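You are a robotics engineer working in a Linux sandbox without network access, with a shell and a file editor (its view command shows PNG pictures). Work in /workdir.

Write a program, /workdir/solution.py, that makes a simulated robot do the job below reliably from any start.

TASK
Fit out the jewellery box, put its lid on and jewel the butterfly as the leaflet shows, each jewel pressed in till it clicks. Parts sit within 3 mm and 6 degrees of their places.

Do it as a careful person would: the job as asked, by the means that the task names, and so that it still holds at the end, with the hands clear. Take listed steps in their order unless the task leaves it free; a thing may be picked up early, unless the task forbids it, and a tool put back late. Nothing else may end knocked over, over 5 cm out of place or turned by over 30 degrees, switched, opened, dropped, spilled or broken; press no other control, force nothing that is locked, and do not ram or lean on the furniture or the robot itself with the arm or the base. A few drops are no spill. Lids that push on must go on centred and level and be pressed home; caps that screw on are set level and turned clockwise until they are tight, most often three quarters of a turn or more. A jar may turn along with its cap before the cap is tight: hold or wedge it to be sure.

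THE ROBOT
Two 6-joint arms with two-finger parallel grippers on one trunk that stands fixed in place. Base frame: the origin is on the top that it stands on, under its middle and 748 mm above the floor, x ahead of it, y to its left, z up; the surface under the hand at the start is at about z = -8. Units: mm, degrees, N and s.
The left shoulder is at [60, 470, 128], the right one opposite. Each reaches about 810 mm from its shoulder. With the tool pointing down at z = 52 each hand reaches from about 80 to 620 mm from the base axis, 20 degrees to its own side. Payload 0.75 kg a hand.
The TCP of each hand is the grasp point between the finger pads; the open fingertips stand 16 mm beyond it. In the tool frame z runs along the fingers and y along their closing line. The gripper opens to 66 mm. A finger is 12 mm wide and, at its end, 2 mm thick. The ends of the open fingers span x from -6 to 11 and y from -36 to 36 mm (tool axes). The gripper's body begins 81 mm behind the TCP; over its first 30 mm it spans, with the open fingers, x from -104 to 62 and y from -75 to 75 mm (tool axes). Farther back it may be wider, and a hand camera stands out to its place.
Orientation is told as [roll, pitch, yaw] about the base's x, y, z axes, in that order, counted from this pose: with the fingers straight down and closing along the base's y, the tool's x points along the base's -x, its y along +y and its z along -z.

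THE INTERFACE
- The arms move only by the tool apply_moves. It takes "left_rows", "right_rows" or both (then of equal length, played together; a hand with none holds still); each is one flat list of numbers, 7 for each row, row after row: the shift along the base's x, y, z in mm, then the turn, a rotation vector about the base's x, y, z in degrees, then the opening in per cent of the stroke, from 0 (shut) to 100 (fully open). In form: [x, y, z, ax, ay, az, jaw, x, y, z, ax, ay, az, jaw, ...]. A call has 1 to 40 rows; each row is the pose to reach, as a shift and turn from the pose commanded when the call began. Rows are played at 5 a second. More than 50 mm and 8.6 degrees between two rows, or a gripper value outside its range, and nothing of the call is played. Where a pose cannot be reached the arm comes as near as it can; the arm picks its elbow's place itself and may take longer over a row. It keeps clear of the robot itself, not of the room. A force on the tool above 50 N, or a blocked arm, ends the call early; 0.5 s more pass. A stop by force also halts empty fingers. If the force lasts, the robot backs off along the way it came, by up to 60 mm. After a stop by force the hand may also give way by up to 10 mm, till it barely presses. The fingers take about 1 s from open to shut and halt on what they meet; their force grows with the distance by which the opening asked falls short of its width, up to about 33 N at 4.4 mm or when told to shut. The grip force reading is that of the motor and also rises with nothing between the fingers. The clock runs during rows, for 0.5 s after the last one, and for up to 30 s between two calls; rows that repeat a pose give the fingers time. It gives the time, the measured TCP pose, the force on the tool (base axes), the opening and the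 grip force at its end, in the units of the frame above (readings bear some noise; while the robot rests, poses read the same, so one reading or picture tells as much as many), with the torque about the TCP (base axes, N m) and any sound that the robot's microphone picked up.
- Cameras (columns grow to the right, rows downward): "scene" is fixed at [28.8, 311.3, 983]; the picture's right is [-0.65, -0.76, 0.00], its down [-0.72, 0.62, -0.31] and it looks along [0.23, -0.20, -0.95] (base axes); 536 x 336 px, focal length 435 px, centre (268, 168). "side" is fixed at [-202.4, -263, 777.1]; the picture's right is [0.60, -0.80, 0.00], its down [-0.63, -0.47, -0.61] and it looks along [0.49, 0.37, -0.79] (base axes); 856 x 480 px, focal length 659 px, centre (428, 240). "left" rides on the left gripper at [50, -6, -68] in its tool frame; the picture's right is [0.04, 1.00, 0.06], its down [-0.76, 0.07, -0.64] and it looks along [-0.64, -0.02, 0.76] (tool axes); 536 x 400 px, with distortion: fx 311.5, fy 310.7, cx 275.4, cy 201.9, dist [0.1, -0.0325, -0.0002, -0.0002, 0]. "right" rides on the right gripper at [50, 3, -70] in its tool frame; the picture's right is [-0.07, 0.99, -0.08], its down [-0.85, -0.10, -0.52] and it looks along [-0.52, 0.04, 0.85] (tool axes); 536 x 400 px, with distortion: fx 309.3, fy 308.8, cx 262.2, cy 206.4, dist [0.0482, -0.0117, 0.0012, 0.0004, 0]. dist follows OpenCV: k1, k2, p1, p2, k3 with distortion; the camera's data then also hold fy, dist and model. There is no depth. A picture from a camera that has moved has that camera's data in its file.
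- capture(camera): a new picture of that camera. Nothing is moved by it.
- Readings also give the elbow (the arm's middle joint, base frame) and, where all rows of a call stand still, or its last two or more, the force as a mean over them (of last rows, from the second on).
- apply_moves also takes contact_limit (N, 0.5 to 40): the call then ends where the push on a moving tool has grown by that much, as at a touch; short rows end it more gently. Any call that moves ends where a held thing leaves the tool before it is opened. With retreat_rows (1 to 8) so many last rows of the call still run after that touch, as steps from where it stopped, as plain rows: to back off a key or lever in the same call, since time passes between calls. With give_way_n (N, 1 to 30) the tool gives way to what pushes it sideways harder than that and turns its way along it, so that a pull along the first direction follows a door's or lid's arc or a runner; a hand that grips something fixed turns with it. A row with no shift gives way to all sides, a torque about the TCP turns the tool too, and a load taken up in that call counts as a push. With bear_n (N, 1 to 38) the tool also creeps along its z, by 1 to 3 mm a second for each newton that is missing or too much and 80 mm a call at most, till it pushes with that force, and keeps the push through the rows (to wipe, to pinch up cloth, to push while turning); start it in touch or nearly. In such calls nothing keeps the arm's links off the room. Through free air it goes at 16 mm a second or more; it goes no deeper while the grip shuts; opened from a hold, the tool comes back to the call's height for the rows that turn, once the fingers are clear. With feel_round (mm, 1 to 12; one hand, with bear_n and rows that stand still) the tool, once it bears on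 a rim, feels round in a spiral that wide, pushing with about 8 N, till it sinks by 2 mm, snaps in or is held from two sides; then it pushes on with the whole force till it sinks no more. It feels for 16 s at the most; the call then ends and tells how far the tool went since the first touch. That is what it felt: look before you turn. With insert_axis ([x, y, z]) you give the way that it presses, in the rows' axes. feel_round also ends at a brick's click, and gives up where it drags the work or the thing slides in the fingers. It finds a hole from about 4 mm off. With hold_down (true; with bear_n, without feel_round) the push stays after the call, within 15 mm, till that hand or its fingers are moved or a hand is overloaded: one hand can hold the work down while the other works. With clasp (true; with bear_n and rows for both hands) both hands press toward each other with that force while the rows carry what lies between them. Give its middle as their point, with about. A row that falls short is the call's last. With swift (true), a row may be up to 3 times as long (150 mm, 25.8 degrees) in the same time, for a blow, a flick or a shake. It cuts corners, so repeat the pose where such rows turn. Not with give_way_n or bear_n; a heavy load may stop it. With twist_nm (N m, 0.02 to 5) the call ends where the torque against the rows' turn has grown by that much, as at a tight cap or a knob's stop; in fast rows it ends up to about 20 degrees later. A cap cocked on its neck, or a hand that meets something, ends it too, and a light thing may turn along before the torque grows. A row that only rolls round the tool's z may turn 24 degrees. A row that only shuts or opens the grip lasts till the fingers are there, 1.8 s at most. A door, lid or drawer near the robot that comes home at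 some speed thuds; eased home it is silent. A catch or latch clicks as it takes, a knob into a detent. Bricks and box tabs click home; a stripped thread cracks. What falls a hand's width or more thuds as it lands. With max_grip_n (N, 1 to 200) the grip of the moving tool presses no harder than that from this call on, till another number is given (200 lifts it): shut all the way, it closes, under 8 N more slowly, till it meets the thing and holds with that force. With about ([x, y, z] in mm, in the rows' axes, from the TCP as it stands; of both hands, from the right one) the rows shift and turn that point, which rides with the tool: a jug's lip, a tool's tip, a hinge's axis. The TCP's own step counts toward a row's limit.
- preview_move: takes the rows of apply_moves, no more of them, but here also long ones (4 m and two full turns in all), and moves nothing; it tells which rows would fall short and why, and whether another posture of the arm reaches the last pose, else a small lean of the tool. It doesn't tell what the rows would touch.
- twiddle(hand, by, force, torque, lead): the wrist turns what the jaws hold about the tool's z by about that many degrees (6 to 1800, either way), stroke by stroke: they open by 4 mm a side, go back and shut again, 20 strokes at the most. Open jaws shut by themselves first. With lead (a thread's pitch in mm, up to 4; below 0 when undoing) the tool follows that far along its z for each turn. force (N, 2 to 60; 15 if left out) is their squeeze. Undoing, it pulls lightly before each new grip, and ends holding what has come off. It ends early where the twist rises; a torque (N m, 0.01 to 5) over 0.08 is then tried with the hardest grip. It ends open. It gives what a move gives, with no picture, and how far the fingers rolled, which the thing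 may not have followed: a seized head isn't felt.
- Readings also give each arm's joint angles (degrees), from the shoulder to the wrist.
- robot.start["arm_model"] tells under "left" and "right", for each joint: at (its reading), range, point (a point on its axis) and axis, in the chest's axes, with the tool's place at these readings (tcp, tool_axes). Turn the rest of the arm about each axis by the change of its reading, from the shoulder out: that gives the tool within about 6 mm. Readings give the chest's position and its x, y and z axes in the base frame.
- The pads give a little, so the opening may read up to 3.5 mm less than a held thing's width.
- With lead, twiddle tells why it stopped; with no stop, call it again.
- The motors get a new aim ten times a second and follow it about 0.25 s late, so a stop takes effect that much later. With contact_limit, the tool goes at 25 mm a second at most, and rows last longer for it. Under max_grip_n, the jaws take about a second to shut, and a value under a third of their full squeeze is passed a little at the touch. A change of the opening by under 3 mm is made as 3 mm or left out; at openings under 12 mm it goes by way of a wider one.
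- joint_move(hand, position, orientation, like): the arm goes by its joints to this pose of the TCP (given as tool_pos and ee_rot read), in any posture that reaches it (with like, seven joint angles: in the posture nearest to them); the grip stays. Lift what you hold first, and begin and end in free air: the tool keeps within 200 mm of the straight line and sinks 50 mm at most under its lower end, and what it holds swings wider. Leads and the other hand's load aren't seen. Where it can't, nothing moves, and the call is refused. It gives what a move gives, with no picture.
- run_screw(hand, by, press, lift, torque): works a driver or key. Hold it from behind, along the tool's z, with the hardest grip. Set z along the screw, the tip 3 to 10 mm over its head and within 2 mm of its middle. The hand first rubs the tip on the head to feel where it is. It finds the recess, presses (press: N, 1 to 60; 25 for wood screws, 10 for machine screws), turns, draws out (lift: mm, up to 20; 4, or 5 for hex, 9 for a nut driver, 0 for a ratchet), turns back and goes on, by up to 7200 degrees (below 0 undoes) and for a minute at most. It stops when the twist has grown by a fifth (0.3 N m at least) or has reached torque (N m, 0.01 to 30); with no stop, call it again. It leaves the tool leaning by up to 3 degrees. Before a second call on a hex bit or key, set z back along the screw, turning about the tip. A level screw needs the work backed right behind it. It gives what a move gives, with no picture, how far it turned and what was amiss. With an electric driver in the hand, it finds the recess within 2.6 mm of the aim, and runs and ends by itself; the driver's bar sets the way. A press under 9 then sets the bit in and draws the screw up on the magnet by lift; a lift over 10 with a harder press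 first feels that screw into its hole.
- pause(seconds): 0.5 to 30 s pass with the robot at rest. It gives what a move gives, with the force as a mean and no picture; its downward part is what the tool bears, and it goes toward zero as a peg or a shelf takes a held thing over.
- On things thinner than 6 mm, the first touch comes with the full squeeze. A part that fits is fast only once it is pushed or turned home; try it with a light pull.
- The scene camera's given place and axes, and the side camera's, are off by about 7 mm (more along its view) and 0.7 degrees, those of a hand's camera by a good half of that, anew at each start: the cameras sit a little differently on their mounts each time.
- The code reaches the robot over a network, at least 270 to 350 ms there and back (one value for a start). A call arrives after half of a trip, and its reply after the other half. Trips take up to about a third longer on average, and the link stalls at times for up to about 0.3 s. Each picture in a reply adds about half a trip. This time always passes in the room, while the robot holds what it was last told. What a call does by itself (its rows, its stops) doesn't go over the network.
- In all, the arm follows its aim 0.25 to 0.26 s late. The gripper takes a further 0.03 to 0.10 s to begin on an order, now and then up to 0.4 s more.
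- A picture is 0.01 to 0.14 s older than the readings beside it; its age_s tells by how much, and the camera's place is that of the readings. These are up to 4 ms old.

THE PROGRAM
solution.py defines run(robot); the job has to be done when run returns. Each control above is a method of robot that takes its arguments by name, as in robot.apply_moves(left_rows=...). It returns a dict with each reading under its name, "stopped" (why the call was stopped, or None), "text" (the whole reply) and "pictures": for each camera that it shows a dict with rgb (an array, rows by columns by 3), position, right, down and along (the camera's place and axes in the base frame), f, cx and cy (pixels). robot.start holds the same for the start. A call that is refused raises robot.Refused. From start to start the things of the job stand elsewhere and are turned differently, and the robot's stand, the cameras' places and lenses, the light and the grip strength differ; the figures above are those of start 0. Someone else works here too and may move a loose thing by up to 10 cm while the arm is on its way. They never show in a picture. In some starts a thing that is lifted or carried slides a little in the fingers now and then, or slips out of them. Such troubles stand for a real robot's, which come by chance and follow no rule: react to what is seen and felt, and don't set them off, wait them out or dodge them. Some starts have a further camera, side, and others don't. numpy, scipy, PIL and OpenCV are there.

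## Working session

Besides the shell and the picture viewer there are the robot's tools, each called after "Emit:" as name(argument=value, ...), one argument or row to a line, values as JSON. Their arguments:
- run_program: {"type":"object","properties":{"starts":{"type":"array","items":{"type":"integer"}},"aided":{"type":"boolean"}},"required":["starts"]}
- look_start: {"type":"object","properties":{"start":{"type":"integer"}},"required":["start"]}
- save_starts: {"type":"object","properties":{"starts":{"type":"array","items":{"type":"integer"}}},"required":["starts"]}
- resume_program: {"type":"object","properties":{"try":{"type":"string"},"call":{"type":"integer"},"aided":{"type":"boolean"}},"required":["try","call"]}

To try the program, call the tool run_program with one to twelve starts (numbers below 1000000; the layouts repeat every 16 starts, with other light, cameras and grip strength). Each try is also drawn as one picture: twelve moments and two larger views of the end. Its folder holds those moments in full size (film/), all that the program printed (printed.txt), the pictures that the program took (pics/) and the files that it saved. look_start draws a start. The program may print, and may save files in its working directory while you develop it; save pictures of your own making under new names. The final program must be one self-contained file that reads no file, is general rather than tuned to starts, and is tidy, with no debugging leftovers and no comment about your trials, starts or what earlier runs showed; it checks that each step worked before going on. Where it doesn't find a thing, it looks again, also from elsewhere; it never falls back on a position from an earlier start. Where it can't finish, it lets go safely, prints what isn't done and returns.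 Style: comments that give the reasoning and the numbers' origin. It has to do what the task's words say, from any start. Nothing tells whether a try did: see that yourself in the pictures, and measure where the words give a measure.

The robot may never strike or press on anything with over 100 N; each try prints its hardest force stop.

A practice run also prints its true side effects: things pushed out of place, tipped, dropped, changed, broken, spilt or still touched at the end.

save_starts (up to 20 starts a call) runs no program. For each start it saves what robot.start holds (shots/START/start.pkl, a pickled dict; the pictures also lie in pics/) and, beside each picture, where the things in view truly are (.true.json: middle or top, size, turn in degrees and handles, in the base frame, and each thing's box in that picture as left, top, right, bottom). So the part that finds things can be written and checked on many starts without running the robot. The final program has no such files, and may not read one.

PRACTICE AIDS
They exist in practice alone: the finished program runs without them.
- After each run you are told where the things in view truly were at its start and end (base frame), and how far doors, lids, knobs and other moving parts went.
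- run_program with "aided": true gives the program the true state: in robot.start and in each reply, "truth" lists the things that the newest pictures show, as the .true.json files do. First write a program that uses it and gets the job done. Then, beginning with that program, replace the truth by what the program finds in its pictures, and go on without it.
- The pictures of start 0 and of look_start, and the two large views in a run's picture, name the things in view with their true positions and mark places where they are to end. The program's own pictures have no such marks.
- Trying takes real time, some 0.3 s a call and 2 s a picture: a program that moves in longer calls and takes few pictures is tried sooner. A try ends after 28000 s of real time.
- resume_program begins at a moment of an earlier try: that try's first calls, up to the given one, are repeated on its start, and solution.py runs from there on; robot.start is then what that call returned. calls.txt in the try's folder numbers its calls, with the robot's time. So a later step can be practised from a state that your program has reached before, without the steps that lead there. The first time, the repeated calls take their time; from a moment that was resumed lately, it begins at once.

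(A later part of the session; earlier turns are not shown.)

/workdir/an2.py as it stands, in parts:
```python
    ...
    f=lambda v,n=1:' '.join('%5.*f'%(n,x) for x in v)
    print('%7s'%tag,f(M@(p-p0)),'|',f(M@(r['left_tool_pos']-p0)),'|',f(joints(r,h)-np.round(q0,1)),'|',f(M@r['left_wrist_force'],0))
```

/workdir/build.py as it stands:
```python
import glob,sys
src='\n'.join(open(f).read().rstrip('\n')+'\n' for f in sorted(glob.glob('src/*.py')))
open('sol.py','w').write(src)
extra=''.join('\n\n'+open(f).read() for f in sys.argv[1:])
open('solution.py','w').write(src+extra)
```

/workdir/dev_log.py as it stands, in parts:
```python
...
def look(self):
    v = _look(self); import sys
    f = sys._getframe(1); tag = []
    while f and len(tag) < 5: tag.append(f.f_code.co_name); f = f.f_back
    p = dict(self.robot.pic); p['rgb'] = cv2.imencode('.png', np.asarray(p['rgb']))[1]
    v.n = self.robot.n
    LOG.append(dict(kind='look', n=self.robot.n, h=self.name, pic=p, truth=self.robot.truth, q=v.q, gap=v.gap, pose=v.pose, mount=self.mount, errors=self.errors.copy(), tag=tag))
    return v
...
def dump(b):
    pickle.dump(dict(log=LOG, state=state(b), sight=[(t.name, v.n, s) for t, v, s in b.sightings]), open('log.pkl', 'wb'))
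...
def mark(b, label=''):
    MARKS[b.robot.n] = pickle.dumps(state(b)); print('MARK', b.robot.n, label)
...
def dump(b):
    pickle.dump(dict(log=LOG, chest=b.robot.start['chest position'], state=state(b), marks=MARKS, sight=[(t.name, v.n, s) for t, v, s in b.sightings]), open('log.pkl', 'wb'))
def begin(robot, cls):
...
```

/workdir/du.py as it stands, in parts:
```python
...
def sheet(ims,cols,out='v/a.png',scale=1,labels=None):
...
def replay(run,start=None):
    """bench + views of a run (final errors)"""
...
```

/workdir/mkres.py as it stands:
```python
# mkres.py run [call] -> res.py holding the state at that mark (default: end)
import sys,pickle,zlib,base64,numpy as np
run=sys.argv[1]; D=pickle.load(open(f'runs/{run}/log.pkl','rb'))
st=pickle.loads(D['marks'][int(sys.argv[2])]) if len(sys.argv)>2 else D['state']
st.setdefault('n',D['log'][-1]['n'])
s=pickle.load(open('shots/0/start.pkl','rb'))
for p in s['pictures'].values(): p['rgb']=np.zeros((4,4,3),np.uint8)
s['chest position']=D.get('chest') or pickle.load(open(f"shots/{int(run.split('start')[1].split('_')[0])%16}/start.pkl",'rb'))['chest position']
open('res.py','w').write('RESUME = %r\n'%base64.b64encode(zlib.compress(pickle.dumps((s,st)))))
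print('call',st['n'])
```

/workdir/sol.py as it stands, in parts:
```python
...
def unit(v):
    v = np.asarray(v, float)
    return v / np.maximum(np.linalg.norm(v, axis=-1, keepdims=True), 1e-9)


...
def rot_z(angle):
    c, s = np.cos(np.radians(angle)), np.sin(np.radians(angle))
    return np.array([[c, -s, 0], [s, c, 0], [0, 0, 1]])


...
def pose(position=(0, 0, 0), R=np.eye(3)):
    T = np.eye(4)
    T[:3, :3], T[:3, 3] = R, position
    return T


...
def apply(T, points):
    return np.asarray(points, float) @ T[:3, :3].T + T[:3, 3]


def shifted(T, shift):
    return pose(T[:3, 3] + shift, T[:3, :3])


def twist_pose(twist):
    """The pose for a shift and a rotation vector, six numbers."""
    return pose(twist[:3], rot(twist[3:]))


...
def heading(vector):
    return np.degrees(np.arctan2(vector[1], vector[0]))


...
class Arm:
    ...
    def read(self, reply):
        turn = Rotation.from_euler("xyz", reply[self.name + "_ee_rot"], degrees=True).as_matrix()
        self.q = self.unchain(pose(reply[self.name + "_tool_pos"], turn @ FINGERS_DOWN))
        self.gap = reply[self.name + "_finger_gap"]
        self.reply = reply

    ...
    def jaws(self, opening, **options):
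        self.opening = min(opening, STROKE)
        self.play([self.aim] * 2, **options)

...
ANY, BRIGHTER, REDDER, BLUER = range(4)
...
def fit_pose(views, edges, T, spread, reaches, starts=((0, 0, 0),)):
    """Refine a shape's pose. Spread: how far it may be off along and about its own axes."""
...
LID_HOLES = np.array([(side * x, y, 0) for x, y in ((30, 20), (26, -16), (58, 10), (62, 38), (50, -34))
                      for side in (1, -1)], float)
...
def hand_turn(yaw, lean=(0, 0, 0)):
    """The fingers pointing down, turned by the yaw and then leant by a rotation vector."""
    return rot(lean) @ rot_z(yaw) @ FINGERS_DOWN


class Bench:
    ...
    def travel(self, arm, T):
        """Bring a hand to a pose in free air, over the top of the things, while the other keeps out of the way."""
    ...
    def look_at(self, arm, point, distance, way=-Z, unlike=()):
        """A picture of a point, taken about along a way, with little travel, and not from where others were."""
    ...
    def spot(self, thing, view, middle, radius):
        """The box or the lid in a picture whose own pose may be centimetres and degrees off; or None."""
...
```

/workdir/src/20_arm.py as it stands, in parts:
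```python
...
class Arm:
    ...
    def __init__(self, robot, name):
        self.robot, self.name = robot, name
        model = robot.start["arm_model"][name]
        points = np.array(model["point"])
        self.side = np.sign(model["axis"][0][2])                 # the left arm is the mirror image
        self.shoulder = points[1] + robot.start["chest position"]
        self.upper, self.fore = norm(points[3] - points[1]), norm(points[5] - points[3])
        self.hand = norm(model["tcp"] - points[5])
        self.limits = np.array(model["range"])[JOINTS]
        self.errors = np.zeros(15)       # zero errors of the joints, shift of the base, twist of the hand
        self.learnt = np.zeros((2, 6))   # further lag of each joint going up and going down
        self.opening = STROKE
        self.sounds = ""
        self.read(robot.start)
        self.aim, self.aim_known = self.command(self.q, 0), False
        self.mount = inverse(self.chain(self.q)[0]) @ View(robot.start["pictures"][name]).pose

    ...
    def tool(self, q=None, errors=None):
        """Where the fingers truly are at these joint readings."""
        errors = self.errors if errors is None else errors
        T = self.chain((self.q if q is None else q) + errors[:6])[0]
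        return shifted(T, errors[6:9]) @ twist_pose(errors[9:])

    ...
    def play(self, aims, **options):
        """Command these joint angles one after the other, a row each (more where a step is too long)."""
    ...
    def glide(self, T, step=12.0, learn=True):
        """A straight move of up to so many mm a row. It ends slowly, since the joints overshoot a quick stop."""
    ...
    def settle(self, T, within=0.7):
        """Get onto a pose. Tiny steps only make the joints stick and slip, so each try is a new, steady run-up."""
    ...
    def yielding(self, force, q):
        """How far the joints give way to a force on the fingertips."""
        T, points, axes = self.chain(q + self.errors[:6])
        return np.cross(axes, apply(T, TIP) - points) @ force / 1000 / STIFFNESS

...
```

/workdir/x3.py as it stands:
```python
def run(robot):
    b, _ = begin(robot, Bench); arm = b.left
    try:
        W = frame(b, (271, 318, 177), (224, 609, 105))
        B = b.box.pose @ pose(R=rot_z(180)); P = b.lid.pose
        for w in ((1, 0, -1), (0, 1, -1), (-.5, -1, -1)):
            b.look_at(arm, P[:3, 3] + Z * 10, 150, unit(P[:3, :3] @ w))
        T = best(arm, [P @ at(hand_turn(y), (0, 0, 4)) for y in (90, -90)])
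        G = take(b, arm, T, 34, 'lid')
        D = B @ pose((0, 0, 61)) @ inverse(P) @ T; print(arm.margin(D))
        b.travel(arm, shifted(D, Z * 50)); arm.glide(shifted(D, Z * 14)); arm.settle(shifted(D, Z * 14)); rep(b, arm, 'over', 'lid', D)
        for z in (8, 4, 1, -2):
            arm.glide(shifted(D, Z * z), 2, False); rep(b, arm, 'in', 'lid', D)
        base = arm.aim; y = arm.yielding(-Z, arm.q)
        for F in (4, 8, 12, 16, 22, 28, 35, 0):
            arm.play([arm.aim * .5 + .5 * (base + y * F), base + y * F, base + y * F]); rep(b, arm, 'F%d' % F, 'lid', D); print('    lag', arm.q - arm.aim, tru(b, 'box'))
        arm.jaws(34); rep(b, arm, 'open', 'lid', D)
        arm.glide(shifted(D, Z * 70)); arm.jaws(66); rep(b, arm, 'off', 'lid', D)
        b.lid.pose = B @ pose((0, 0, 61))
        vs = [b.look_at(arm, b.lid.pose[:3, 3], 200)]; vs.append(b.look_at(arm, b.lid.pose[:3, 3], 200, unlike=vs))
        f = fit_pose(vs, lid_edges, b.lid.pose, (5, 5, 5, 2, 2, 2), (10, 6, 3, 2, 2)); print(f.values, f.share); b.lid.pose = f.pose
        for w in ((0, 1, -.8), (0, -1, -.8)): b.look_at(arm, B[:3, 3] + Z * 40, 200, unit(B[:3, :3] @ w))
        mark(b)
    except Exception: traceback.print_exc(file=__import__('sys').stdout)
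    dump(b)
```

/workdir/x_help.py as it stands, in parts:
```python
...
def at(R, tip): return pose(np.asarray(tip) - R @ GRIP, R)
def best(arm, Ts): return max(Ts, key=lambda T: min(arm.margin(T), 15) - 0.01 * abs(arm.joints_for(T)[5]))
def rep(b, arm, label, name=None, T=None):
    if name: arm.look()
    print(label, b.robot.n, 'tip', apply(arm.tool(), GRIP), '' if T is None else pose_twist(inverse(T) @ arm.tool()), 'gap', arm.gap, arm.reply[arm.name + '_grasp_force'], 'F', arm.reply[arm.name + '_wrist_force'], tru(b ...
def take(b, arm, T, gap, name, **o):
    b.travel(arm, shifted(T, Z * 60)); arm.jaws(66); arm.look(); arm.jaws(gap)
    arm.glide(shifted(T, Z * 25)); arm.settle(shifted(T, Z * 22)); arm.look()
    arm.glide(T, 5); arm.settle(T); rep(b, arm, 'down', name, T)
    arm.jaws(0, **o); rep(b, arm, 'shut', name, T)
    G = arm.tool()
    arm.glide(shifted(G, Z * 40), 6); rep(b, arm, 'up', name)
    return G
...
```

Emit:
resume_program(
  try="010_start4",
  call=182,
  aided=true,
)

```text
start 4: the program ran to its end; ended at 434 s after 61 calls; force stops 0; side effects: none; picture: runs/012_start4/film.png
truly, at the start (base frame, mm): walnut jewellery box middle [271.0, 318.0, 18.0], turned 177.0 degrees; butterfly lid middle [224.0, 609.0, 12.0], turned 105.0 degrees; long divider middle [311.0, 49.0, 19.0], turned 91.0 degrees; short divider middle [340.0, 91.0, 19.0], turned 91.0 degrees; short divider middle [370.0, 92.0, 19.0], turned 91.0 degrees; purple ring pad middle [407.0, -46.0, 15.0], turned -8.0 degrees; large teal jewel middle [202.0, 181.0, 4.0], turned 103.0 degrees; large teal jewel middle [354.0, 182.0, 4.0], turned -94.0 degrees; small pink jewel middle [223.0, 48.0, 8.0], turned -60.0 degrees; small pink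 jewel middle [298.0, 177.0, 3.0], turned -121.0 degrees; small blue jewel middle [222.0, 90.0, 8.0], turned -28.0 degrees; small blue jewel middle [224.0, 6.0, 8.0], turned 80.0 degrees; large purple jewel middle [224.0, -36.0, 9.0], turned -120.0 degrees; large purple jewel middle [264.0, 90.0, 9.0], turned -134.0 degrees; small teal jewel middle [266.0, -36.0, 8.0], turned 27.0 degrees; small teal jewel middle [266.0, 6.0, 8.0], turned -106.0 degrees
truly, at the end (base frame, mm): walnut jewellery box middle [271.0, 318.0, 18.0], turned 177.0 degrees; butterfly lid middle [245.0, 540.0, 12.0], turned 105.0 degrees; long divider middle [271.0, 318.0, 17.0], turned 177.0 degrees; short divider middle [242.0, 320.0, 17.0], turned 87.0 degrees; short divider middle [300.0, 317.0, 17.0], turned 87.0 degrees; purple ring pad middle [407.0, -46.0, 15.0], turned -8.0 degrees; large teal jewel middle [202.0, 181.0, 4.0], turned 103.0 degrees; large teal jewel middle [354.0, 182.0, 4.0], turned -94.0 degrees; small pink jewel middle [221.0, 47.0, 8.0], turned -59.0 degrees; small pink jewel middle [298.0, 177.0, 3.0], turned -121.0 degrees; small blue jewel middle [220.0, 89.0, 8.0], turned -27.0 degrees; small blue jewel middle [222.0, 5.0, 8.0], turned 80.0 degrees; large purple jewel middle [223.0, -37.0, 9.0], turned -120.0 degrees; large purple jewel middle [262.0, 90.0, 9.0], turned -133.0 degrees; small teal jewel middle [265.0, -36.0, 8.0], turned 27.0 degrees; small teal jewel middle [264.0, 6.0, 8.0], turned -105.0 degrees
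.95  0.22  0.13  0.  ] gap 0.0 25.6 F [1.0, -1.0, 5.5] [([245.0, 540.0, 12.0], 105.0, 0)] 
in 212 tip [269.84 313.74  60.02] [ 0.43 -0.56 -0.57  0.23  0.22 -0.02] gap 0.0 26.2 F [1.2, 0.4, 5.5] [([245.0, 540.0, 12.0], 105.0, 0)] 
in 214 tip [269.76 313.96  57.52] [ 0.22 -0.47  1.93  0.24  0.21 -0.03] gap 0.0 25.6 F [0.4, -1.2, 4.5] [([245.0, 540.0, 12.0], 105.0, 0)] 
F4 216 tip [269.07 314.63  55.2 ] [-0.34  0.15  4.24 -0.17 -0.08 -0.04] gap 0.0 25.4 F [1.2, -1.5, 3.5] [([245.0, 540.0, 12.0], 105.0, 0)] 
    lag [ 0.19  0.03  0.   -0.17 -0.14  0.17] [([271.0, 318.0, 18.0], 177.0, 0)]
F8 218 tip [266.51 316.44  51.77] [-1.89  2.62  7.66 -0.77 -0.46  0.14] gap 0.0 25.8 F [0.7, -1.7, 3.8] [([245.0, 540.0, 12.0], 105.0, 0)] 
    lag [ 0.2   0.04  0.17 -0.16 -0.2  -0.  ] [([271.0, 318.0, 18.0], 177.0, 0)]
F12 220 tip [265.21 317.22  49.55] [-2.52  3.85  9.88 -1.18 -0.75  0.13] gap 0.0 26.2 F [0.9, 0.6, 2.5] [([245.0, 540.0, 12.0], 105.0, 0)] 
    lag [ 0.24  0.06  0.06 -0.19 -0.21  0.07] [([271.0, 318.0, 18.0], 177.0, 0)]
F16 222 tip [263.72 318.36  47.74] [-3.53  5.29 11.68 -1.58 -0.94  0.12] gap 0.0 25.8 F [1.3, -0.9, 3.7] [([245.0, 540.0, 12.0], 105.0, 0)] 
    lag [ 0.18 -0.07  0.02 -0.12 -0.19 -0.01] [([271.0, 318.0, 18.0], 177.0, 0)]
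F22 224 tip [260.5  320.19  43.82] [-5.03  8.35 15.6  -2.5  -1.42  0.08] gap 0.0 25.5 F [1.4, -1.0, 3.6] [([245.0, 540.0, 12.0], 105.0, 0)] 
    lag [ 0.2  -0.01 -0.01 -0.   -0.09 -0.02] [([271.0, 318.0, 18.0], 177.0, 0)]
F28 226 tip [256.61 323.12  39.59] [-7.61 12.17 19.83 -3.3  -1.91  0.24] gap 0.0 25.8 F [1.2, -0.9, 4.4] [([245.0, 540.0, 12.0], 105.0, 0)] 
    lag [ 0.16 -0.16  0.27  0.02 -0.18 -0.23] [([271.0, 318.0, 18.0], 177.0, 0)]
F35 228 tip [254.61 324.74  35.48] [-8.98 14.01 23.94 -4.21 -2.38  0.09] gap 0.0 25.4 F [-0.1, -1.4, 3.4] [([245.0, 540.0, 12.0], 105.0, 0)] 
    lag [ 0.05  0.1  -0.04  0.13 -0.14 -0.24] [([271.0, 318.0, 18.0], 177.0, 0)]
F0 230 tip [265.11 317.55  50.08] [-2.9   3.95  9.35 -1.27 -0.55  0.13] gap 0.0 25.8 F [0.0, 0.7, -8.2] [([245.0, 540.0, 12.0], 105.0, 0)] 
    lag [ 0.02  0.9   0.89  0.06 -0.12 -0.3 ] [([271.0, 318.0, 18.0], 177.0, 0)]
open 232 tip [265.33 317.68  50.16] [-3.01  3.76  9.27 -1.18 -0.65  0.03] gap 34.0 0.0 F [-3.7, 4.0, 0.1] [([245.0, 540.0, 12.0], 105.0, 0)] 
off 235 tip [268.09 315.59 129.91] [ -1.19   1.22 -70.47   0.01  -0.24  -0.05] gap 66.0 0.1 F [-1.8, 1.4, -2.6] [([245.0, 540.0, 12.0], 105.0, 0)] 
[-1.05 -0.22 -2.53 -4.05  2.92  1.03] 0.2135593220338983
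MARK 243
```

```bash
cd /workdir && head -22 runs/012_start4/printed.txt | tr -s ' ' | cut -c1-200
```

```text
down 198 tip [224.79 606.44 15.47] [ 0.17 -0.16 -0.53 -0.13 -0.11 -0.04] gap 34.0 0.1 F [1.3, 1.0, 5.0] [([245.0, 540.0, 12.0], 105.0, 0)] 
shut 200 tip [224.69 606.35 15.27] [ 0.29 -0.23 -0.33 -0.13 -0.11 -0.04] gap 0.0 25.5 F [0.2, 0.7, 3.4] [([245.0, 540.0, 12.0], 105.0, 0)] 
up 202 tip [223.62 605.91 55.42] gap 0.0 25.5 F [0.6, -0.1, -7.5] [([245.0, 540.0, 12.0], 105.0, 0)] 
29.91986264628569
over 206 tip [269.57 314.86 73.15] [ -0.55 -0.27 -13.71 0.09 -0.25 -0.05] gap 0.0 25.8 F [0.2, -1.8, 5.5] [([245.0, 540.0, 12.0], 105.0, 0)] 
in 208 tip [269.14 313.84 66.7 ] [ 0.42 0.11 -7.25 0.11 0.04 -0.08] gap 0.0 25.5 F [3.5, -2.6, 4.4] [([245.0, 540.0, 12.0], 105.0, 0)] 
in 210 tip [269.1 314.34 63.41] [-0.1 0.21 -3.95 0.22 0.13 0. ] gap 0.0 25.6 F [1.0, -1.0, 5.5] [([245.0, 540.0, 12.0], 105.0, 0)] 
in 212 tip [269.84 313.74 60.02] [ 0.43 -0.56 -0.57 0.23 0.22 -0.02] gap 0.0 26.2 F [1.2, 0.4, 5.5] [([245.0, 540.0, 12.0], 105.0, 0)] 
in 214 tip [269.76 313.96 57.52] [ 0.22 -0.47 1.93 0.24 0.21 -0.03] gap 0.0 25.6 F [0.4, -1.2, 4.5] [([245.0, 540.0, 12.0], 105.0, 0)] 
F4 216 tip [269.07 314.63 55.2 ] [-0.34 0.15 4.24 -0.17 -0.08 -0.04] gap 0.0 25.4 F [1.2, -1.5, 3.5] [([245.0, 540.0, 12.0], 105.0, 0)] 
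 lag [ 0.19 0.03 0. -0.17 -0.14 0.17] [([271.0, 318.0, 18.0], 177.0, 0)]
F8 218 tip [266.51 316.44 51.77] [-1.89 2.62 7.66 -0.77 -0.46 0.14] gap 0.0 25.8 F [0.7, -1.7, 3.8] [([245.0, 540.0, 12.0], 105.0, 0)] 
 lag [ 0.2 0.04 0.17 -0.16 -0.2 -0. ] [([271.0, 318.0, 18.0], 177.0, 0)]
F12 220 tip [265.21 317.22 49.55] [-2.52 3.85 9.88 -1.18 -0.75 0.13] gap 0.0 26.2 F [0.9, 0.6, 2.5] [([245.0, 540.0, 12.0], 105.0, 0)] 
 lag [ 0.24 0.06 0.06 -0.19 -0.21 0.07] [([271.0, 318.0, 18.0], 177.0, 0)]
F16 222 tip [263.72 318.36 47.74] [-3.53 5.29 11.68 -1.58 -0.94 0.12] gap 0.0 25.8 F [1.3, -0.9, 3.7] [([245.0, 540.0, 12.0], 105.0, 0)] 
 lag [ 0.18 -0.07 0.02 -0.12 -0.19 -0.01] [([271.0, 318.0, 18.0], 177.0, 0)]
F22 224 tip [260.5 320.19 43.82] [-5.03 8.35 15.6 -2.5 -1.42 0.08] gap 0.0 25.5 F [1.4, -1.0, 3.6] [([245.0, 540.0, 12.0], 105.0, 0)] 
 lag [ 0.2 -0.01 -0.01 -0. -0.09 -0.02] [([271.0, 318.0, 18.0], 177.0, 0)]
F28 226 tip [256.61 323.12 39.59] [-7.61 12.17 19.83 -3.3 -1.91 0.24] gap 0.0 25.8 F [1.2, -0.9, 4.4] [([245.0, 540.0, 12.0], 105.0, 0)] 
 lag [ 0.16 -0.16 0.27 0.02 -0.18 -0.23] [([271.0, 318.0, 18.0], 177.0, 0)]
F35 228 tip [254.61 324.74 35.48] [-8.98 14.01 23.94 -4.21 -2.38 0.09] gap 0.0 25.4 F [-0.1, -1.4, 3.4] [([245.0, 540.0, 12.0], 105.0, 0)] 
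```

```bash
cd /workdir && export OMP_NUM_THREADS=1 && python3 -c "
from du import *; from sol import *
b,V,D=replay('012_start4')
vs=list(V.values()); print([(v.n,[t['centre'] for t in v.truth if 'lid' in t['name']]) for v in vs[:6]])
vs=[vs[i] for i in (0,1,2,3,-2,-1)]
sheet([v.rgb for v in vs],3,scale=1.1,labels=[v.n for v in vs])
"
```

```text
[(184, [[245.0, 540.0, 12.0]]), (186, [[245.0, 540.0, 12.0]]), (188, [[245.0, 540.0, 12.0]]), (192, [[245.0, 540.0, 12.0]]), (196, [[245.0, 540.0, 12.0]]), (198, [[245.0, 540.0, 12.0]])]
```

View /workdir/v/a.png

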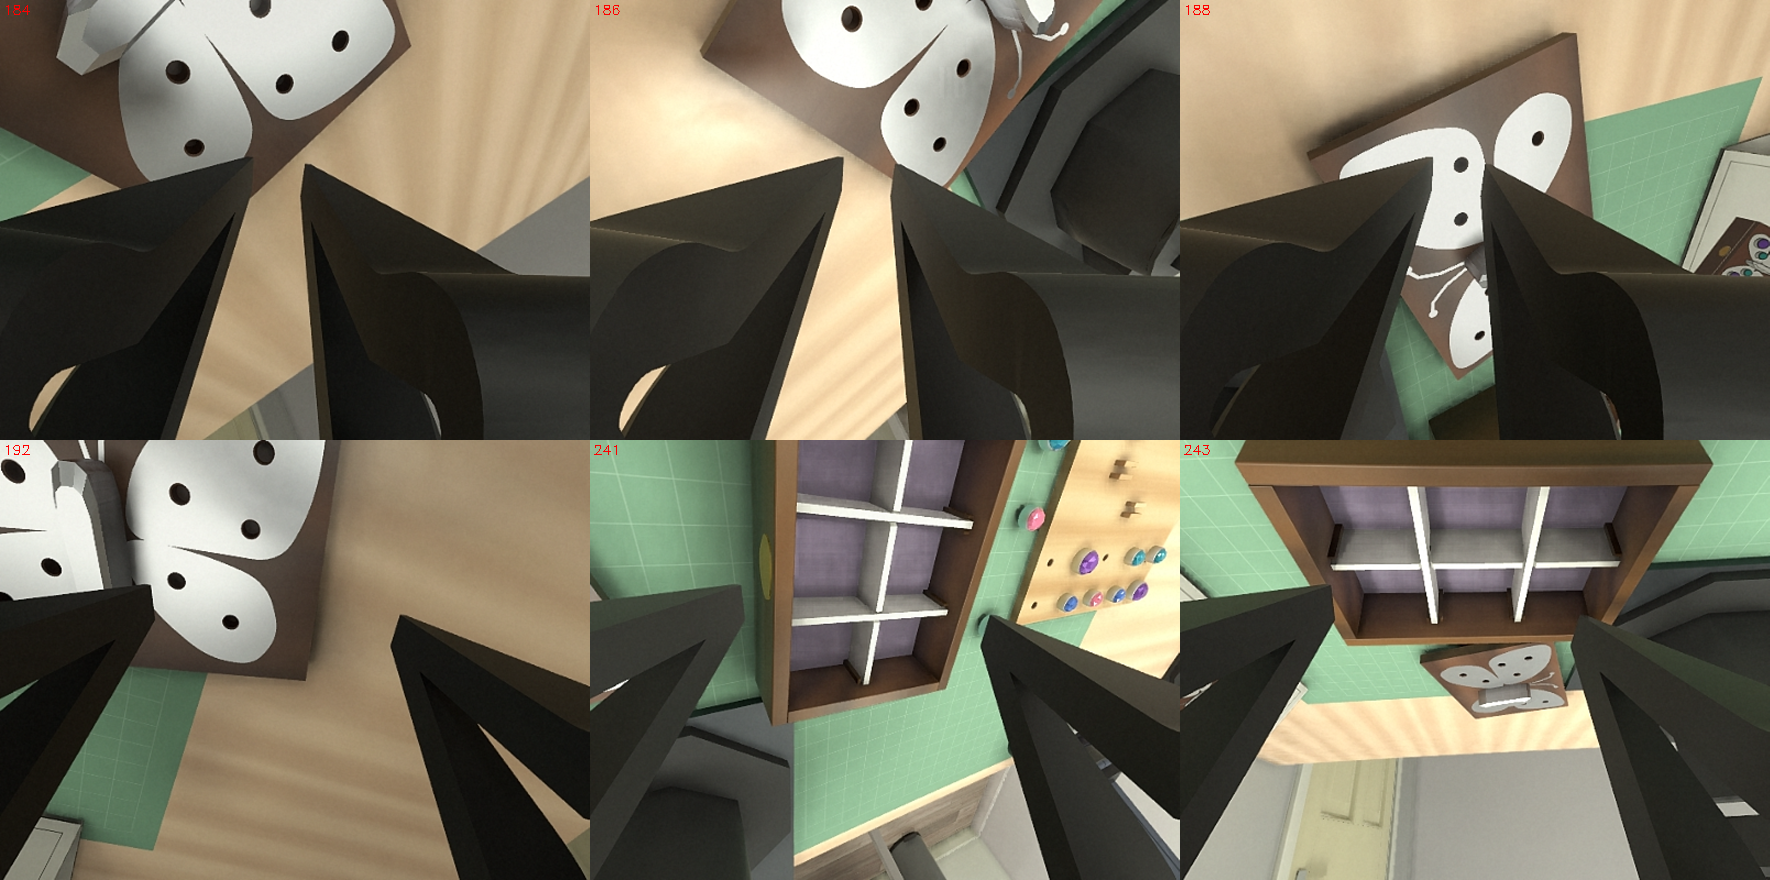

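```bash
cd /workdir
python3 - <<'EOF'
s=open('x3.py').read()
s=s.replace("""        for w in ((1, 0, -1)""","""        arm.jaws(66); P = b.spot(b.lid, b.look_at(arm, P[:3, 3], 300), P[:3, 3], 150).pose
        P = pose((*P[:2, 3], b.table + 16.5), rot_z(heading(P[:3, 0]))); vs = []
        for w in ((1, 0, -1)""").replace("            b.look_at(arm, P[:3, 3] + Z * 10, 150, unit(P[:3, :3] @ w))","""            vs.append(b.look_at(arm, P[:3, 3] + Z * 10, 170, unit(P[:3, :3] @ w)))
        f = fit_pose(vs, lid_edges, P, (5, 5, 2, .1, .1, 2), (10, 6, 3, 2, 2)); print(f.values, f.share); P = f.pose""")
s=s.replace("        for w in ((0, 1, -.8), (0, -1, -.8)): b.look_at(arm, B[:3, 3] + Z * 40, 200, unit(B[:3, :3] @ w))\n","")
open('x3.py','w').write(s)
EOF
python3 build.py dev_log.py res.py x_help.py x3.py
```

```text
(no output)
```

Emit:
resume_program(
  try="010_start4",
  call=182,
  aided=true,
)

```text
start 4: the program ran to its end; ended at 446 s after 68 calls; force stops 0; side effects: none; picture: runs/013_start4/film.png
truly, at the start (base frame, mm): walnut jewellery box middle [271.0, 318.0, 18.0], turned 177.0 degrees; butterfly lid middle [224.0, 609.0, 12.0], turned 105.0 degrees; long divider middle [311.0, 49.0, 19.0], turned 91.0 degrees; short divider middle [340.0, 91.0, 19.0], turned 91.0 degrees; short divider middle [370.0, 92.0, 19.0], turned 91.0 degrees; purple ring pad middle [407.0, -46.0, 15.0], turned -8.0 degrees; large teal jewel middle [202.0, 181.0, 4.0], turned 103.0 degrees; large teal jewel middle [354.0, 182.0, 4.0], turned -94.0 degrees; small pink jewel middle [223.0, 48.0, 8.0], turned -60.0 degrees; small pink jewel middle [298.0, 177.0, 3.0], turned -121.0 degrees; small blue jewel middle [222.0, 90.0, 8.0], turned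 -28.0 degrees; small blue jewel middle [224.0, 6.0, 8.0], turned 80.0 degrees; large purple jewel middle [224.0, -36.0, 9.0], turned -120.0 degrees; large purple jewel middle [264.0, 90.0, 9.0], turned -134.0 degrees; small teal jewel middle [266.0, -36.0, 8.0], turned 27.0 degrees; small teal jewel middle [266.0, 6.0, 8.0], turned -106.0 degrees
truly, at the end (base frame, mm): walnut jewellery box middle [271.0, 318.0, 18.0], turned 177.0 degrees; butterfly lid middle [245.0, 540.0, 12.0], turned 105.0 degrees; long divider middle [271.0, 318.0, 17.0], turned 177.0 degrees; short divider middle [242.0, 320.0, 17.0], turned 87.0 degrees; short divider middle [300.0, 317.0, 17.0], turned 87.0 degrees; purple ring pad middle [407.0, -46.0, 15.0], turned -8.0 degrees; large teal jewel middle [202.0, 181.0, 4.0], turned 103.0 degrees; large teal jewel middle [354.0, 182.0, 4.0], turned -94.0 degrees; small pink jewel middle [221.0, 47.0, 8.0], turned -59.0 degrees; small pink jewel middle [298.0, 177.0, 3.0], turned -121.0 degrees; small blue jewel middle [220.0, 89.0, 8.0], turned -27.0 degrees; small blue jewel middle [222.0, 5.0, 8.0], turned 80.0 degrees; large purple jewel middle [223.0, -37.0, 9.0], turned -120.0 degrees; large purple jewel middle [262.0, 90.0, 9.0], turned -133.0 degrees; small teal jewel middle [265.0, -36.0, 8.0], turned 27.0 degrees; small teal jewel middle [264.0, 6.0, 8.0], turned -105.0 degrees
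.19 -0.16 -0.  ] gap 0.0 25.9 F [-0.2, -1.1, 4.0] [([245.0, 540.0, 12.0], 105.0, 0)] 
in 223 tip [269.36 313.92  59.74] [ 0.27 -0.16 -0.28 -0.06  0.23  0.08] gap 0.0 25.9 F [1.3, -2.1, 5.0] [([245.0, 540.0, 12.0], 105.0, 0)] 
in 225 tip [269.03 314.05  56.88] [ 0.25  0.26  2.56  0.22 -0.09 -0.03] gap 0.0 25.5 F [0.6, -0.4, 2.8] [([245.0, 540.0, 12.0], 105.0, 0)] 
F4 227 tip [267.49 315.15  54.16] [-0.66  1.69  5.28 -0.39 -0.48 -0.04] gap 0.0 25.1 F [0.5, -0.4, 3.9] [([245.0, 540.0, 12.0], 105.0, 0)] 
    lag [ 0.18  0.14  0.09 -0.16  0.01  0.37] [([271.0, 318.0, 18.0], 177.0, 0)]
F8 229 tip [266.52 316.1   51.94] [-1.5   2.62  7.48 -0.69 -0.67 -0.05] gap 0.0 25.8 F [-0.1, -0.3, 1.5] [([245.0, 540.0, 12.0], 105.0, 0)] 
    lag [ 0.14  0.09  0.05 -0.15 -0.13  0.34] [([271.0, 318.0, 18.0], 177.0, 0)]
F12 231 tip [264.4  317.28  49.72] [-2.48  4.67  9.7  -1.2  -0.96 -0.07] gap 0.0 26.2 F [0.7, -1.3, 3.5] [([245.0, 540.0, 12.0], 105.0, 0)] 
    lag [ 0.17  0.    0.06 -0.11 -0.06  0.37] [([271.0, 318.0, 18.0], 177.0, 0)]
F16 233 tip [262.7  318.95  47.6 ] [-3.97  6.34 11.81 -1.6  -1.25  0.02] gap 0.0 26.1 F [0.7, -0.8, 4.2] [([245.0, 540.0, 12.0], 105.0, 0)] 
    lag [ 0.11 -0.14  0.1  -0.14 -0.06  0.24] [([271.0, 318.0, 18.0], 177.0, 0)]
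F22 235 tip [260.11 320.78  43.87] [-5.52  8.8  15.53 -2.42 -1.72 -0.02] gap 0.0 26.1 F [1.2, -0.7, 4.9] [([245.0, 540.0, 12.0], 105.0, 0)] 
    lag [ 0.09 -0.07  0.01 -0.09  0.    0.23] [([271.0, 318.0, 18.0], 177.0, 0)]
F28 237 tip [257.16 322.79  40.35] [-7.25 11.68 19.06 -3.02 -2.11  0.05] gap 0.0 25.4 F [1.8, -2.1, 4.2] [([245.0, 540.0, 12.0], 105.0, 0)] 
    lag [ 0.12 -0.22  0.13 -0.08 -0.12  0.19] [([271.0, 318.0, 18.0], 177.0, 0)]
F35 239 tip [253.6  325.26  35.12] [-9.34 15.07 24.29 -4.14 -2.79 -0.02] gap 0.0 25.5 F [1.8, -1.2, 3.9] [([245.0, 540.0, 12.0], 105.0, 0)] 
    lag [ 0.1   0.06  0.08 -0.03 -0.09  0.22] [([271.0, 318.0, 18.0], 177.0, 0)]
F0 241 tip [264.6  316.84  50.54] [-2.08  4.44  8.89 -1.2  -0.85 -0.16] gap 0.0 25.6 F [-0.4, 1.5, -8.1] [([245.0, 540.0, 12.0], 105.0, 0)] 
    lag [ 0.15  0.91  0.74 -0.01  0.07  0.38] [([271.0, 318.0, 18.0], 177.0, 0)]
open 243 tip [264.83 316.95  50.63] [-2.2   4.25  8.79 -1.1  -0.86 -0.26] gap 34.0 0.1 F [-4.3, 3.3, -0.5] [([245.0, 540.0, 12.0], 105.0, 0)] 
off 246 tip [269.55 313.93 130.15] [  0.32  -0.36 -70.71  -0.07  -0.03   0.35] gap 66.0 0.0 F [-1.0, -0.5, -7.7] [([245.0, 540.0, 12.0], 105.0, 0)] 
[-0.45  0.87 -2.59 -0.79  0.66 -0.01] 0.2533783783783784
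MARK 250
```

```bash
cd /workdir && head -9 runs/013_start4/printed.txt | tr -s ' ' | cut -c1-200
```

```text
[ 0.14 0.25 -0.52 0.03 -0.08 0.07] 0.8462532299741602
down 205 tip [225.02 606.14 14.18] [-0.21 0.13 0.24 -0.05 0.06 0.05] gap 34.0 0.1 F [2.4, 1.8, 4.3] [([245.0, 540.0, 12.0], 105.0, 0)] 
shut 207 tip [224.37 605.85 13.38] [ 0.46 -0.01 1.05 -0.14 0.17 -0.05] gap 0.0 25.8 F [2.4, 2.6, 3.3] [([245.0, 540.0, 12.0], 105.0, 0)] 
up 209 tip [223.88 605.64 53.31] gap 0.0 26.1 F [0.8, -0.1, -7.8] [([245.0, 540.0, 12.0], 105.0, 0)] 
29.91986264628565
over 217 tip [268.72 314.37 73.36] [ -0.01 0.52 -13.92 -0.01 -0.24 0.26] gap 0.0 25.6 F [0.9, -2.3, 6.0] [([245.0, 540.0, 12.0], 105.0, 0)] 
in 219 tip [268.54 314.41 67.6 ] [-0.15 0.76 -8.15 0.22 0.14 0.32] gap 0.0 25.6 F [0.8, -1.4, 5.1] [([245.0, 540.0, 12.0], 105.0, 0)] 
in 221 tip [268.68 314.31 62.68] [ 0.03 0.51 -3.24 -0.19 -0.16 -0. ] gap 0.0 25.9 F [-0.2, -1.1, 4.0] [([245.0, 540.0, 12.0], 105.0, 0)] 
in 223 tip [269.36 313.92 59.74] [ 0.27 -0.16 -0.28 -0.06 0.23 0.08] gap 0.0 25.9 F [1.3, -2.1, 5.0] [([245.0, 540.0, 12.0], 105.0, 0)] 
```

```bash
cd /workdir && python3 - <<'EOF'
s=open('x3.py').read()
a=s.index("        arm.jaws(66); P = b.spot"); b=s.index("        G = take")
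s=s[:a]+'''        arm.jaws(66)
        for _ in range(4):
            T = best(arm, [P @ at(hand_turn(y), (0, 0, 4)) for y in (90, -90)])
            b.travel(arm, shifted(T, Z * 40))
            f = fit_pose([arm.look()], lid_edges, P, (5, 5, 2, .1, .1, 2), (10, 6, 3, 2, 2)); print(f.values, f.share)
            if f.share > .7: P = f.pose; break
            P = b.spot(b.lid, b.look_at(arm, P[:3, 3], 340), P[:3, 3], 150).pose
            P = pose((*P[:2, 3], b.table + 16.5), rot_z(heading(P[:3, 0])))
        T = best(arm, [P @ at(hand_turn(y), (0, 0, 4)) for y in (90, -90)])
'''+s[b:]
s=s.replace("        D = B @","        assert arm.gap > 5\n        D = B @")
open('x3.py','w').write(s)
EOF
python3 build.py dev_log.py res.py x_help.py x3.py
```

```text
(no output)
```

Emit:
resume_program(
  try="010_start4",
  call=182,
  aided=true,
)

```text
start 4: the program ran to its end; ended at 392 s after 46 calls; force stops 1, the hardest at 50 N; side effects: kb lid is still touched; picture: runs/014_start4/film.png
truly, at the start (base frame, mm): walnut jewellery box middle [271.0, 318.0, 18.0], turned 177.0 degrees; butterfly lid middle [224.0, 609.0, 12.0], turned 105.0 degrees; long divider middle [311.0, 49.0, 19.0], turned 91.0 degrees; short divider middle [340.0, 91.0, 19.0], turned 91.0 degrees; short divider middle [370.0, 92.0, 19.0], turned 91.0 degrees; purple ring pad middle [407.0, -46.0, 15.0], turned -8.0 degrees; large teal jewel middle [202.0, 181.0, 4.0], turned 103.0 degrees; large teal jewel middle [354.0, 182.0, 4.0], turned -94.0 degrees; small pink jewel middle [223.0, 48.0, 8.0], turned -60.0 degrees; small pink jewel middle [298.0, 177.0, 3.0], turned -121.0 degrees; small blue jewel middle [222.0, 90.0, 8.0], turned -28.0 degrees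; small blue jewel middle [224.0, 6.0, 8.0], turned 80.0 degrees; large purple jewel middle [224.0, -36.0, 9.0], turned -120.0 degrees; large purple jewel middle [264.0, 90.0, 9.0], turned -134.0 degrees; small teal jewel middle [266.0, -36.0, 8.0], turned 27.0 degrees; small teal jewel middle [266.0, 6.0, 8.0], turned -106.0 degrees
truly, at the end (base frame, mm): walnut jewellery box middle [271.0, 318.0, 18.0], turned 177.0 degrees; butterfly lid middle [271.0, 317.0, 56.0], turned 177.0 degrees; long divider middle [271.0, 318.0, 17.0], turned 177.0 degrees; short divider middle [242.0, 320.0, 17.0], turned 87.0 degrees; short divider middle [300.0, 317.0, 17.0], turned 87.0 degrees; purple ring pad middle [407.0, -46.0, 15.0], turned -8.0 degrees; large teal jewel middle [202.0, 181.0, 4.0], turned 103.0 degrees; large teal jewel middle [354.0, 182.0, 4.0], turned -94.0 degrees; small pink jewel middle [221.0, 47.0, 8.0], turned -59.0 degrees; small pink jewel middle [298.0, 177.0, 3.0], turned -121.0 degrees; small blue jewel middle [220.0, 89.0, 8.0], turned -27.0 degrees; small blue jewel middle [222.0, 5.0, 8.0], turned 80.0 degrees; large purple jewel middle [223.0, -37.0, 9.0], turned -120.0 degrees; large purple jewel middle [262.0, 90.0, 9.0], turned -133.0 degrees; small teal jewel middle [265.0, -36.0, 8.0], turned 27.0 degrees; small teal jewel middle [264.0, 6.0, 8.0], turned -105.0 degrees
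2  0.04  0.22] gap 13.2 32.9 F [0.9, -1.2, 3.7] [([271.0, 317.0, 64.0], 177.0, 0)] 
in 211 tip [269.58 314.82  62.42] [-0.61 -0.31 -2.97 -0.08  0.13 -0.5 ] gap 13.2 32.8 F [2.0, -1.5, 3.6] [([271.0, 318.0, 59.0], 178.0, 0)] 
in 213 tip [269.75 314.24  60.32] [-0.04 -0.54 -0.87 -0.06  0.13  0.09] gap 13.2 33.1 F [2.3, -0.7, 3.2] [([271.0, 317.0, 56.0], 177.0, 0)] 
in 215 tip [270.01 313.93  59.23] [ 0.22 -0.76  0.23  0.14  0.22  0.18] gap 13.2 33.4 F [-0.2, 1.6, 14.1] [([271.0, 317.0, 56.0], 177.0, 0)] 
F4 217 tip [269.92 313.87  59.21] [ 0.32 -0.65  0.24  0.24  0.12  0.18] gap 13.2 33.1 F [-1.5, 2.1, 18.6] [([271.0, 317.0, 56.0], 177.0, 0)] 
    lag [-0.04 -0.47 -0.28  0.04  0.27 -0.26] [([271.0, 318.0, 18.0], 177.0, 0)]
F8 219 tip [269.94 313.91  59.19] [ 0.31 -0.63  0.25  0.33  0.01  0.18] gap 13.2 33.3 F [0.4, 2.3, 21.7] [([271.0, 317.0, 56.0], 177.0, 0)] 
    lag [ 0.07 -0.81 -0.53 -0.12  0.24 -0.06] [([271.0, 318.0, 18.0], 177.0, 0)]
F12 221 tip [269.94 313.91  59.19] [ 0.31 -0.63  0.25  0.33  0.01  0.18] gap 13.2 32.7 F [-0.1, 3.4, 29.2] [([271.0, 317.0, 56.0], 177.0, 0)] 
    lag [ 0.07 -1.13 -0.8  -0.12  0.24 -0.06] [([271.0, 318.0, 18.0], 177.0, 0)]
F16 223 tip [269.94 313.91  59.19] [ 0.31 -0.63  0.25  0.33  0.01  0.18] gap 13.2 32.4 F [0.4, 0.1, 31.1] [([271.0, 317.0, 56.0], 177.0, 0)] 
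    lag [ 0.07 -1.46 -1.06 -0.11  0.24 -0.06] [([271.0, 318.0, 18.0], 177.0, 0)]
F22 225 tip [269.94 313.91  59.09] [ 0.31 -0.63  0.35  0.33  0.01  0.18] gap 13.2 33.5 F [1.0, -0.6, 40.0] [([271.0, 317.0, 56.0], 177.0, 0)] 
    lag [ 0.07 -1.94 -1.45 -0.11  0.21 -0.06] [([271.0, 318.0, 18.0], 177.0, 0)]
F28 227 tip [269.95 313.88  59.11] [ 0.31 -0.64  0.34  0.33  0.11  0.18] gap 13.2 32.9 F [-3.6, 3.6, 46.9] [([271.0, 317.0, 56.0], 177.0, 0)] 
    lag [ 0.01 -2.46 -1.82 -0.    0.15 -0.18] [([271.0, 318.0, 18.0], 177.0, 0)]
Traceback (most recent call last):
  File "solution.py", line 923, in run
    arm.play([arm.aim * .5 + .5 * (base + y * F), base + y * F, base + y * F]); rep(b, arm, 'F%d' % F, 'lid', D); print('    lag', arm.q - arm.aim, tru(b, 'box'))
    ~~~~~~~~^^^^^^^^^^^^^^^^^^^^^^^^^^^^^^^^^^^^^^^^^^^^^^^^^^^^^^^^^^^^^^^^^^
  File "solution.py", line 204, in play
    raise Trouble(f"the {self.name} arm fell short: {reply['stopped'] or 'out of reach'}")
<run_path>.Trouble: the left arm fell short: stopped in row 3 (left hand): the force on the tool passed its limit at 50 N (the readings are from after the stop); the commanded pose is now the measured one
```

```bash
cd /workdir && head -9 runs/014_start4/printed.txt | tr -s ' ' | cut -c1-200
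```

```text
[2.69 2.55 1.78 0. 0.01 0.85] 0.058823529411764705
[ 0.11 0.8 0.97 -0.07 0.04 0.06] 0.995575221238938
down 198 tip [245.06 536.95 16.24] [ 0.06 -0.18 -0.32 0.09 0.21 -0.04] gap 34.0 0.0 F [1.4, 0.6, 5.3] [([245.0, 540.0, 12.0], 105.0, 0)] 
shut 200 tip [245.13 537.29 15.93] [-0.1 0.07 -0. -0.11 0.23 -0.14] gap 13.2 33.2 F [3.3, 0.7, 6.5] [([245.0, 540.0, 12.0], 105.0, 0)] 
up 202 tip [243.82 537.41 54.89] gap 13.2 32.9 F [0.5, -0.8, -11.2] [([244.0, 540.0, 51.0], 105.0, 0)] 
29.91986264628567
over 207 tip [268.75 314.08 73.25] [ 0.28 0.5 -13.81 0.09 -0.25 0.06] gap 13.2 33.0 F [2.0, -1.4, 3.3] [([270.0, 317.0, 69.0], 177.0, 1)] 
in 209 tip [269.12 314.33 67.4 ] [-0.07 0.15 -7.95 0.12 0.04 0.22] gap 13.2 32.9 F [0.9, -1.2, 3.7] [([271.0, 317.0, 64.0], 177.0, 0)] 
in 211 tip [269.58 314.82 62.42] [-0.61 -0.31 -2.97 -0.08 0.13 -0.5 ] gap 13.2 32.8 F [2.0, -1.5, 3.6] [([271.0, 318.0, 59.0], 178.0, 0)] 
```

```bash
cd /workdir && sed -i 's/                self.aim, self.aim_known = self.command(self.q, 0), False/                self.aim, self.aim_known = self.q, False/' src/20_arm.py
cat > x4.py <<'EOF'
def run(robot):
    b, _ = begin(robot, Bench); arm = b.left; arm.aim = arm.q
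    try:
        W = twist_pose([-4.52, -1.37, -5.55, 0, 0, -0.5])
        B = b.box.pose @ pose(R=rot_z(180))
        arm.jaws(34); arm.glide(shifted(arm.tool(), Z * 70)); arm.jaws(66)
        b.lid.pose = B @ pose((0, 0, 60.5))
        vs = [b.look_at(arm, b.lid.pose[:3, 3], 200)]; vs.append(b.look_at(arm, b.lid.pose[:3, 3], 200, unlike=vs))
        f = fit_pose(vs, lid_edges, b.lid.pose, (5, 5, 5, 2, 2, 2), (10, 6, 3, 2, 2)); print(f.values, f.share); b.lid.pose = f.pose
        mark(b)
        for name, c, hole in (('small pink', (221, 47, 5), 0), ('small pink', (298, 177, 0), 1), ('large teal', (202, 181, 0), 6)):
            P = W @ pose(c)
            T = P @ at(hand_turn(0), (0, 0, 8.5))
            G = take(b, arm, T, 36, name)
            assert arm.gap > 5
            H = pose(apply(b.lid.pose, LID_HOLES[hole]), rot_z(heading(b.lid.pose[:3, 0])))
            D = best(arm, [H @ at(hand_turn(y), (0, 0, 2.5)) for y in (0, 180)])
            b.travel(arm, shifted(D, Z * 40)); arm.look(); arm.glide(shifted(D, Z * 9)); arm.settle(shifted(D, Z * 9)); rep(b, arm, 'over', name, D)
            for z in (5, 2, 0):
                arm.glide(shifted(D, Z * z), 2, False); rep(b, arm, 'in', name, D)
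            base = arm.aim; y = arm.yielding(-Z, arm.q)
            for F in (3, 6, 9, 12, 16, 20, 24, 0):
                if F and arm.reply['left_wrist_force'][2] > 40: continue
                arm.play([arm.aim * .5 + .5 * (base + y * F), base + y * F, base + y * F]); rep(b, arm, 'F%d' % F, None, D)
            arm.jaws(34); rep(b, arm, 'open', name, D)
            arm.glide(shifted(D, Z * 40)); arm.jaws(66); rep(b, arm, 'off', name, D)
            mark(b)
    except Exception: traceback.print_exc(file=__import__('sys').stdout)
    dump(b)
    print('.' * 3000)
EOF
python3 mkres.py 014_start4; tail -1 runs/014_start4/calls.txt; python3 build.py dev_log.py res.py x_help.py x4.py
```

```text
call 228
228 391.9 s apply_moves
```

Emit:
resume_program(
  try="014_start4",
  call=228,
  aided=true,
)

```text
start 4: the program ran to its end; ended at 593 s after 123 calls; force stops 1, the hardest at 50 N; side effects: none; picture: runs/015_start4/film.png
truly, at the start (base frame, mm): walnut jewellery box middle [271.0, 318.0, 18.0], turned 177.0 degrees; butterfly lid middle [224.0, 609.0, 12.0], turned 105.0 degrees; long divider middle [311.0, 49.0, 19.0], turned 91.0 degrees; short divider middle [340.0, 91.0, 19.0], turned 91.0 degrees; short divider middle [370.0, 92.0, 19.0], turned 91.0 degrees; purple ring pad middle [407.0, -46.0, 15.0], turned -8.0 degrees; large teal jewel middle [202.0, 181.0, 4.0], turned 103.0 degrees; large teal jewel middle [354.0, 182.0, 4.0], turned -94.0 degrees; small pink jewel middle [223.0, 48.0, 8.0], turned -60.0 degrees; small pink jewel middle [298.0, 177.0, 3.0], turned -121.0 degrees; small blue jewel middle [222.0, 90.0, 8.0], turned -28.0 degrees; small blue jewel middle [224.0, 6.0, 8.0], turned 80.0 degrees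; large purple jewel middle [224.0, -36.0, 9.0], turned -120.0 degrees; large purple jewel middle [264.0, 90.0, 9.0], turned -134.0 degrees; small teal jewel middle [266.0, -36.0, 8.0], turned 27.0 degrees; small teal jewel middle [266.0, 6.0, 8.0], turned -106.0 degrees
truly, at the end (base frame, mm): walnut jewellery box middle [271.0, 318.0, 18.0], turned 177.0 degrees; butterfly lid middle [272.0, 317.0, 56.0], turned 177.0 degrees; long divider middle [271.0, 318.0, 17.0], turned 177.0 degrees; short divider middle [242.0, 319.0, 17.0], turned 87.0 degrees; short divider middle [300.0, 317.0, 17.0], turned 87.0 degrees; purple ring pad middle [408.0, -46.0, 15.0], turned -7.0 degrees; large teal jewel middle [208.0, 282.0, 58.0], turned 100.0 degrees; large teal jewel middle [354.0, 182.0, 4.0], turned -94.0 degrees; small pink jewel middle [241.0, 299.0, 59.0], turned -64.0 degrees; small pink jewel middle [301.0, 296.0, 57.0], turned -123.0 degrees; small blue jewel middle [220.0, 88.0, 8.0], turned -27.0 degrees; small blue jewel middle [223.0, 4.0, 8.0], turned 81.0 degrees; large purple jewel middle [224.0, -38.0, 9.0], turned -119.0 degrees; large purple jewel middle [262.0, 89.0, 9.0], turned -133.0 degrees; small teal jewel middle [266.0, -36.0, 8.0], turned 28.0 degrees; small teal jewel middle [265.0, 5.0, 8.0], turned -105.0 degrees
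................................................................................................................................................................................................................................................................................................................................................................................................................................................................................................................................................................................................................................................................................................................................................................................................................................................................................................................................................................................................................................................................................................................................................................................................................................................................................................................................................................................................................................................................................................................................................................................................................................................................................................................................................................................................................................................................................................................................................................................................................................................................................................................................................................................................................................................................................................................................................................................................................................................................................................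...................................................................................................
```

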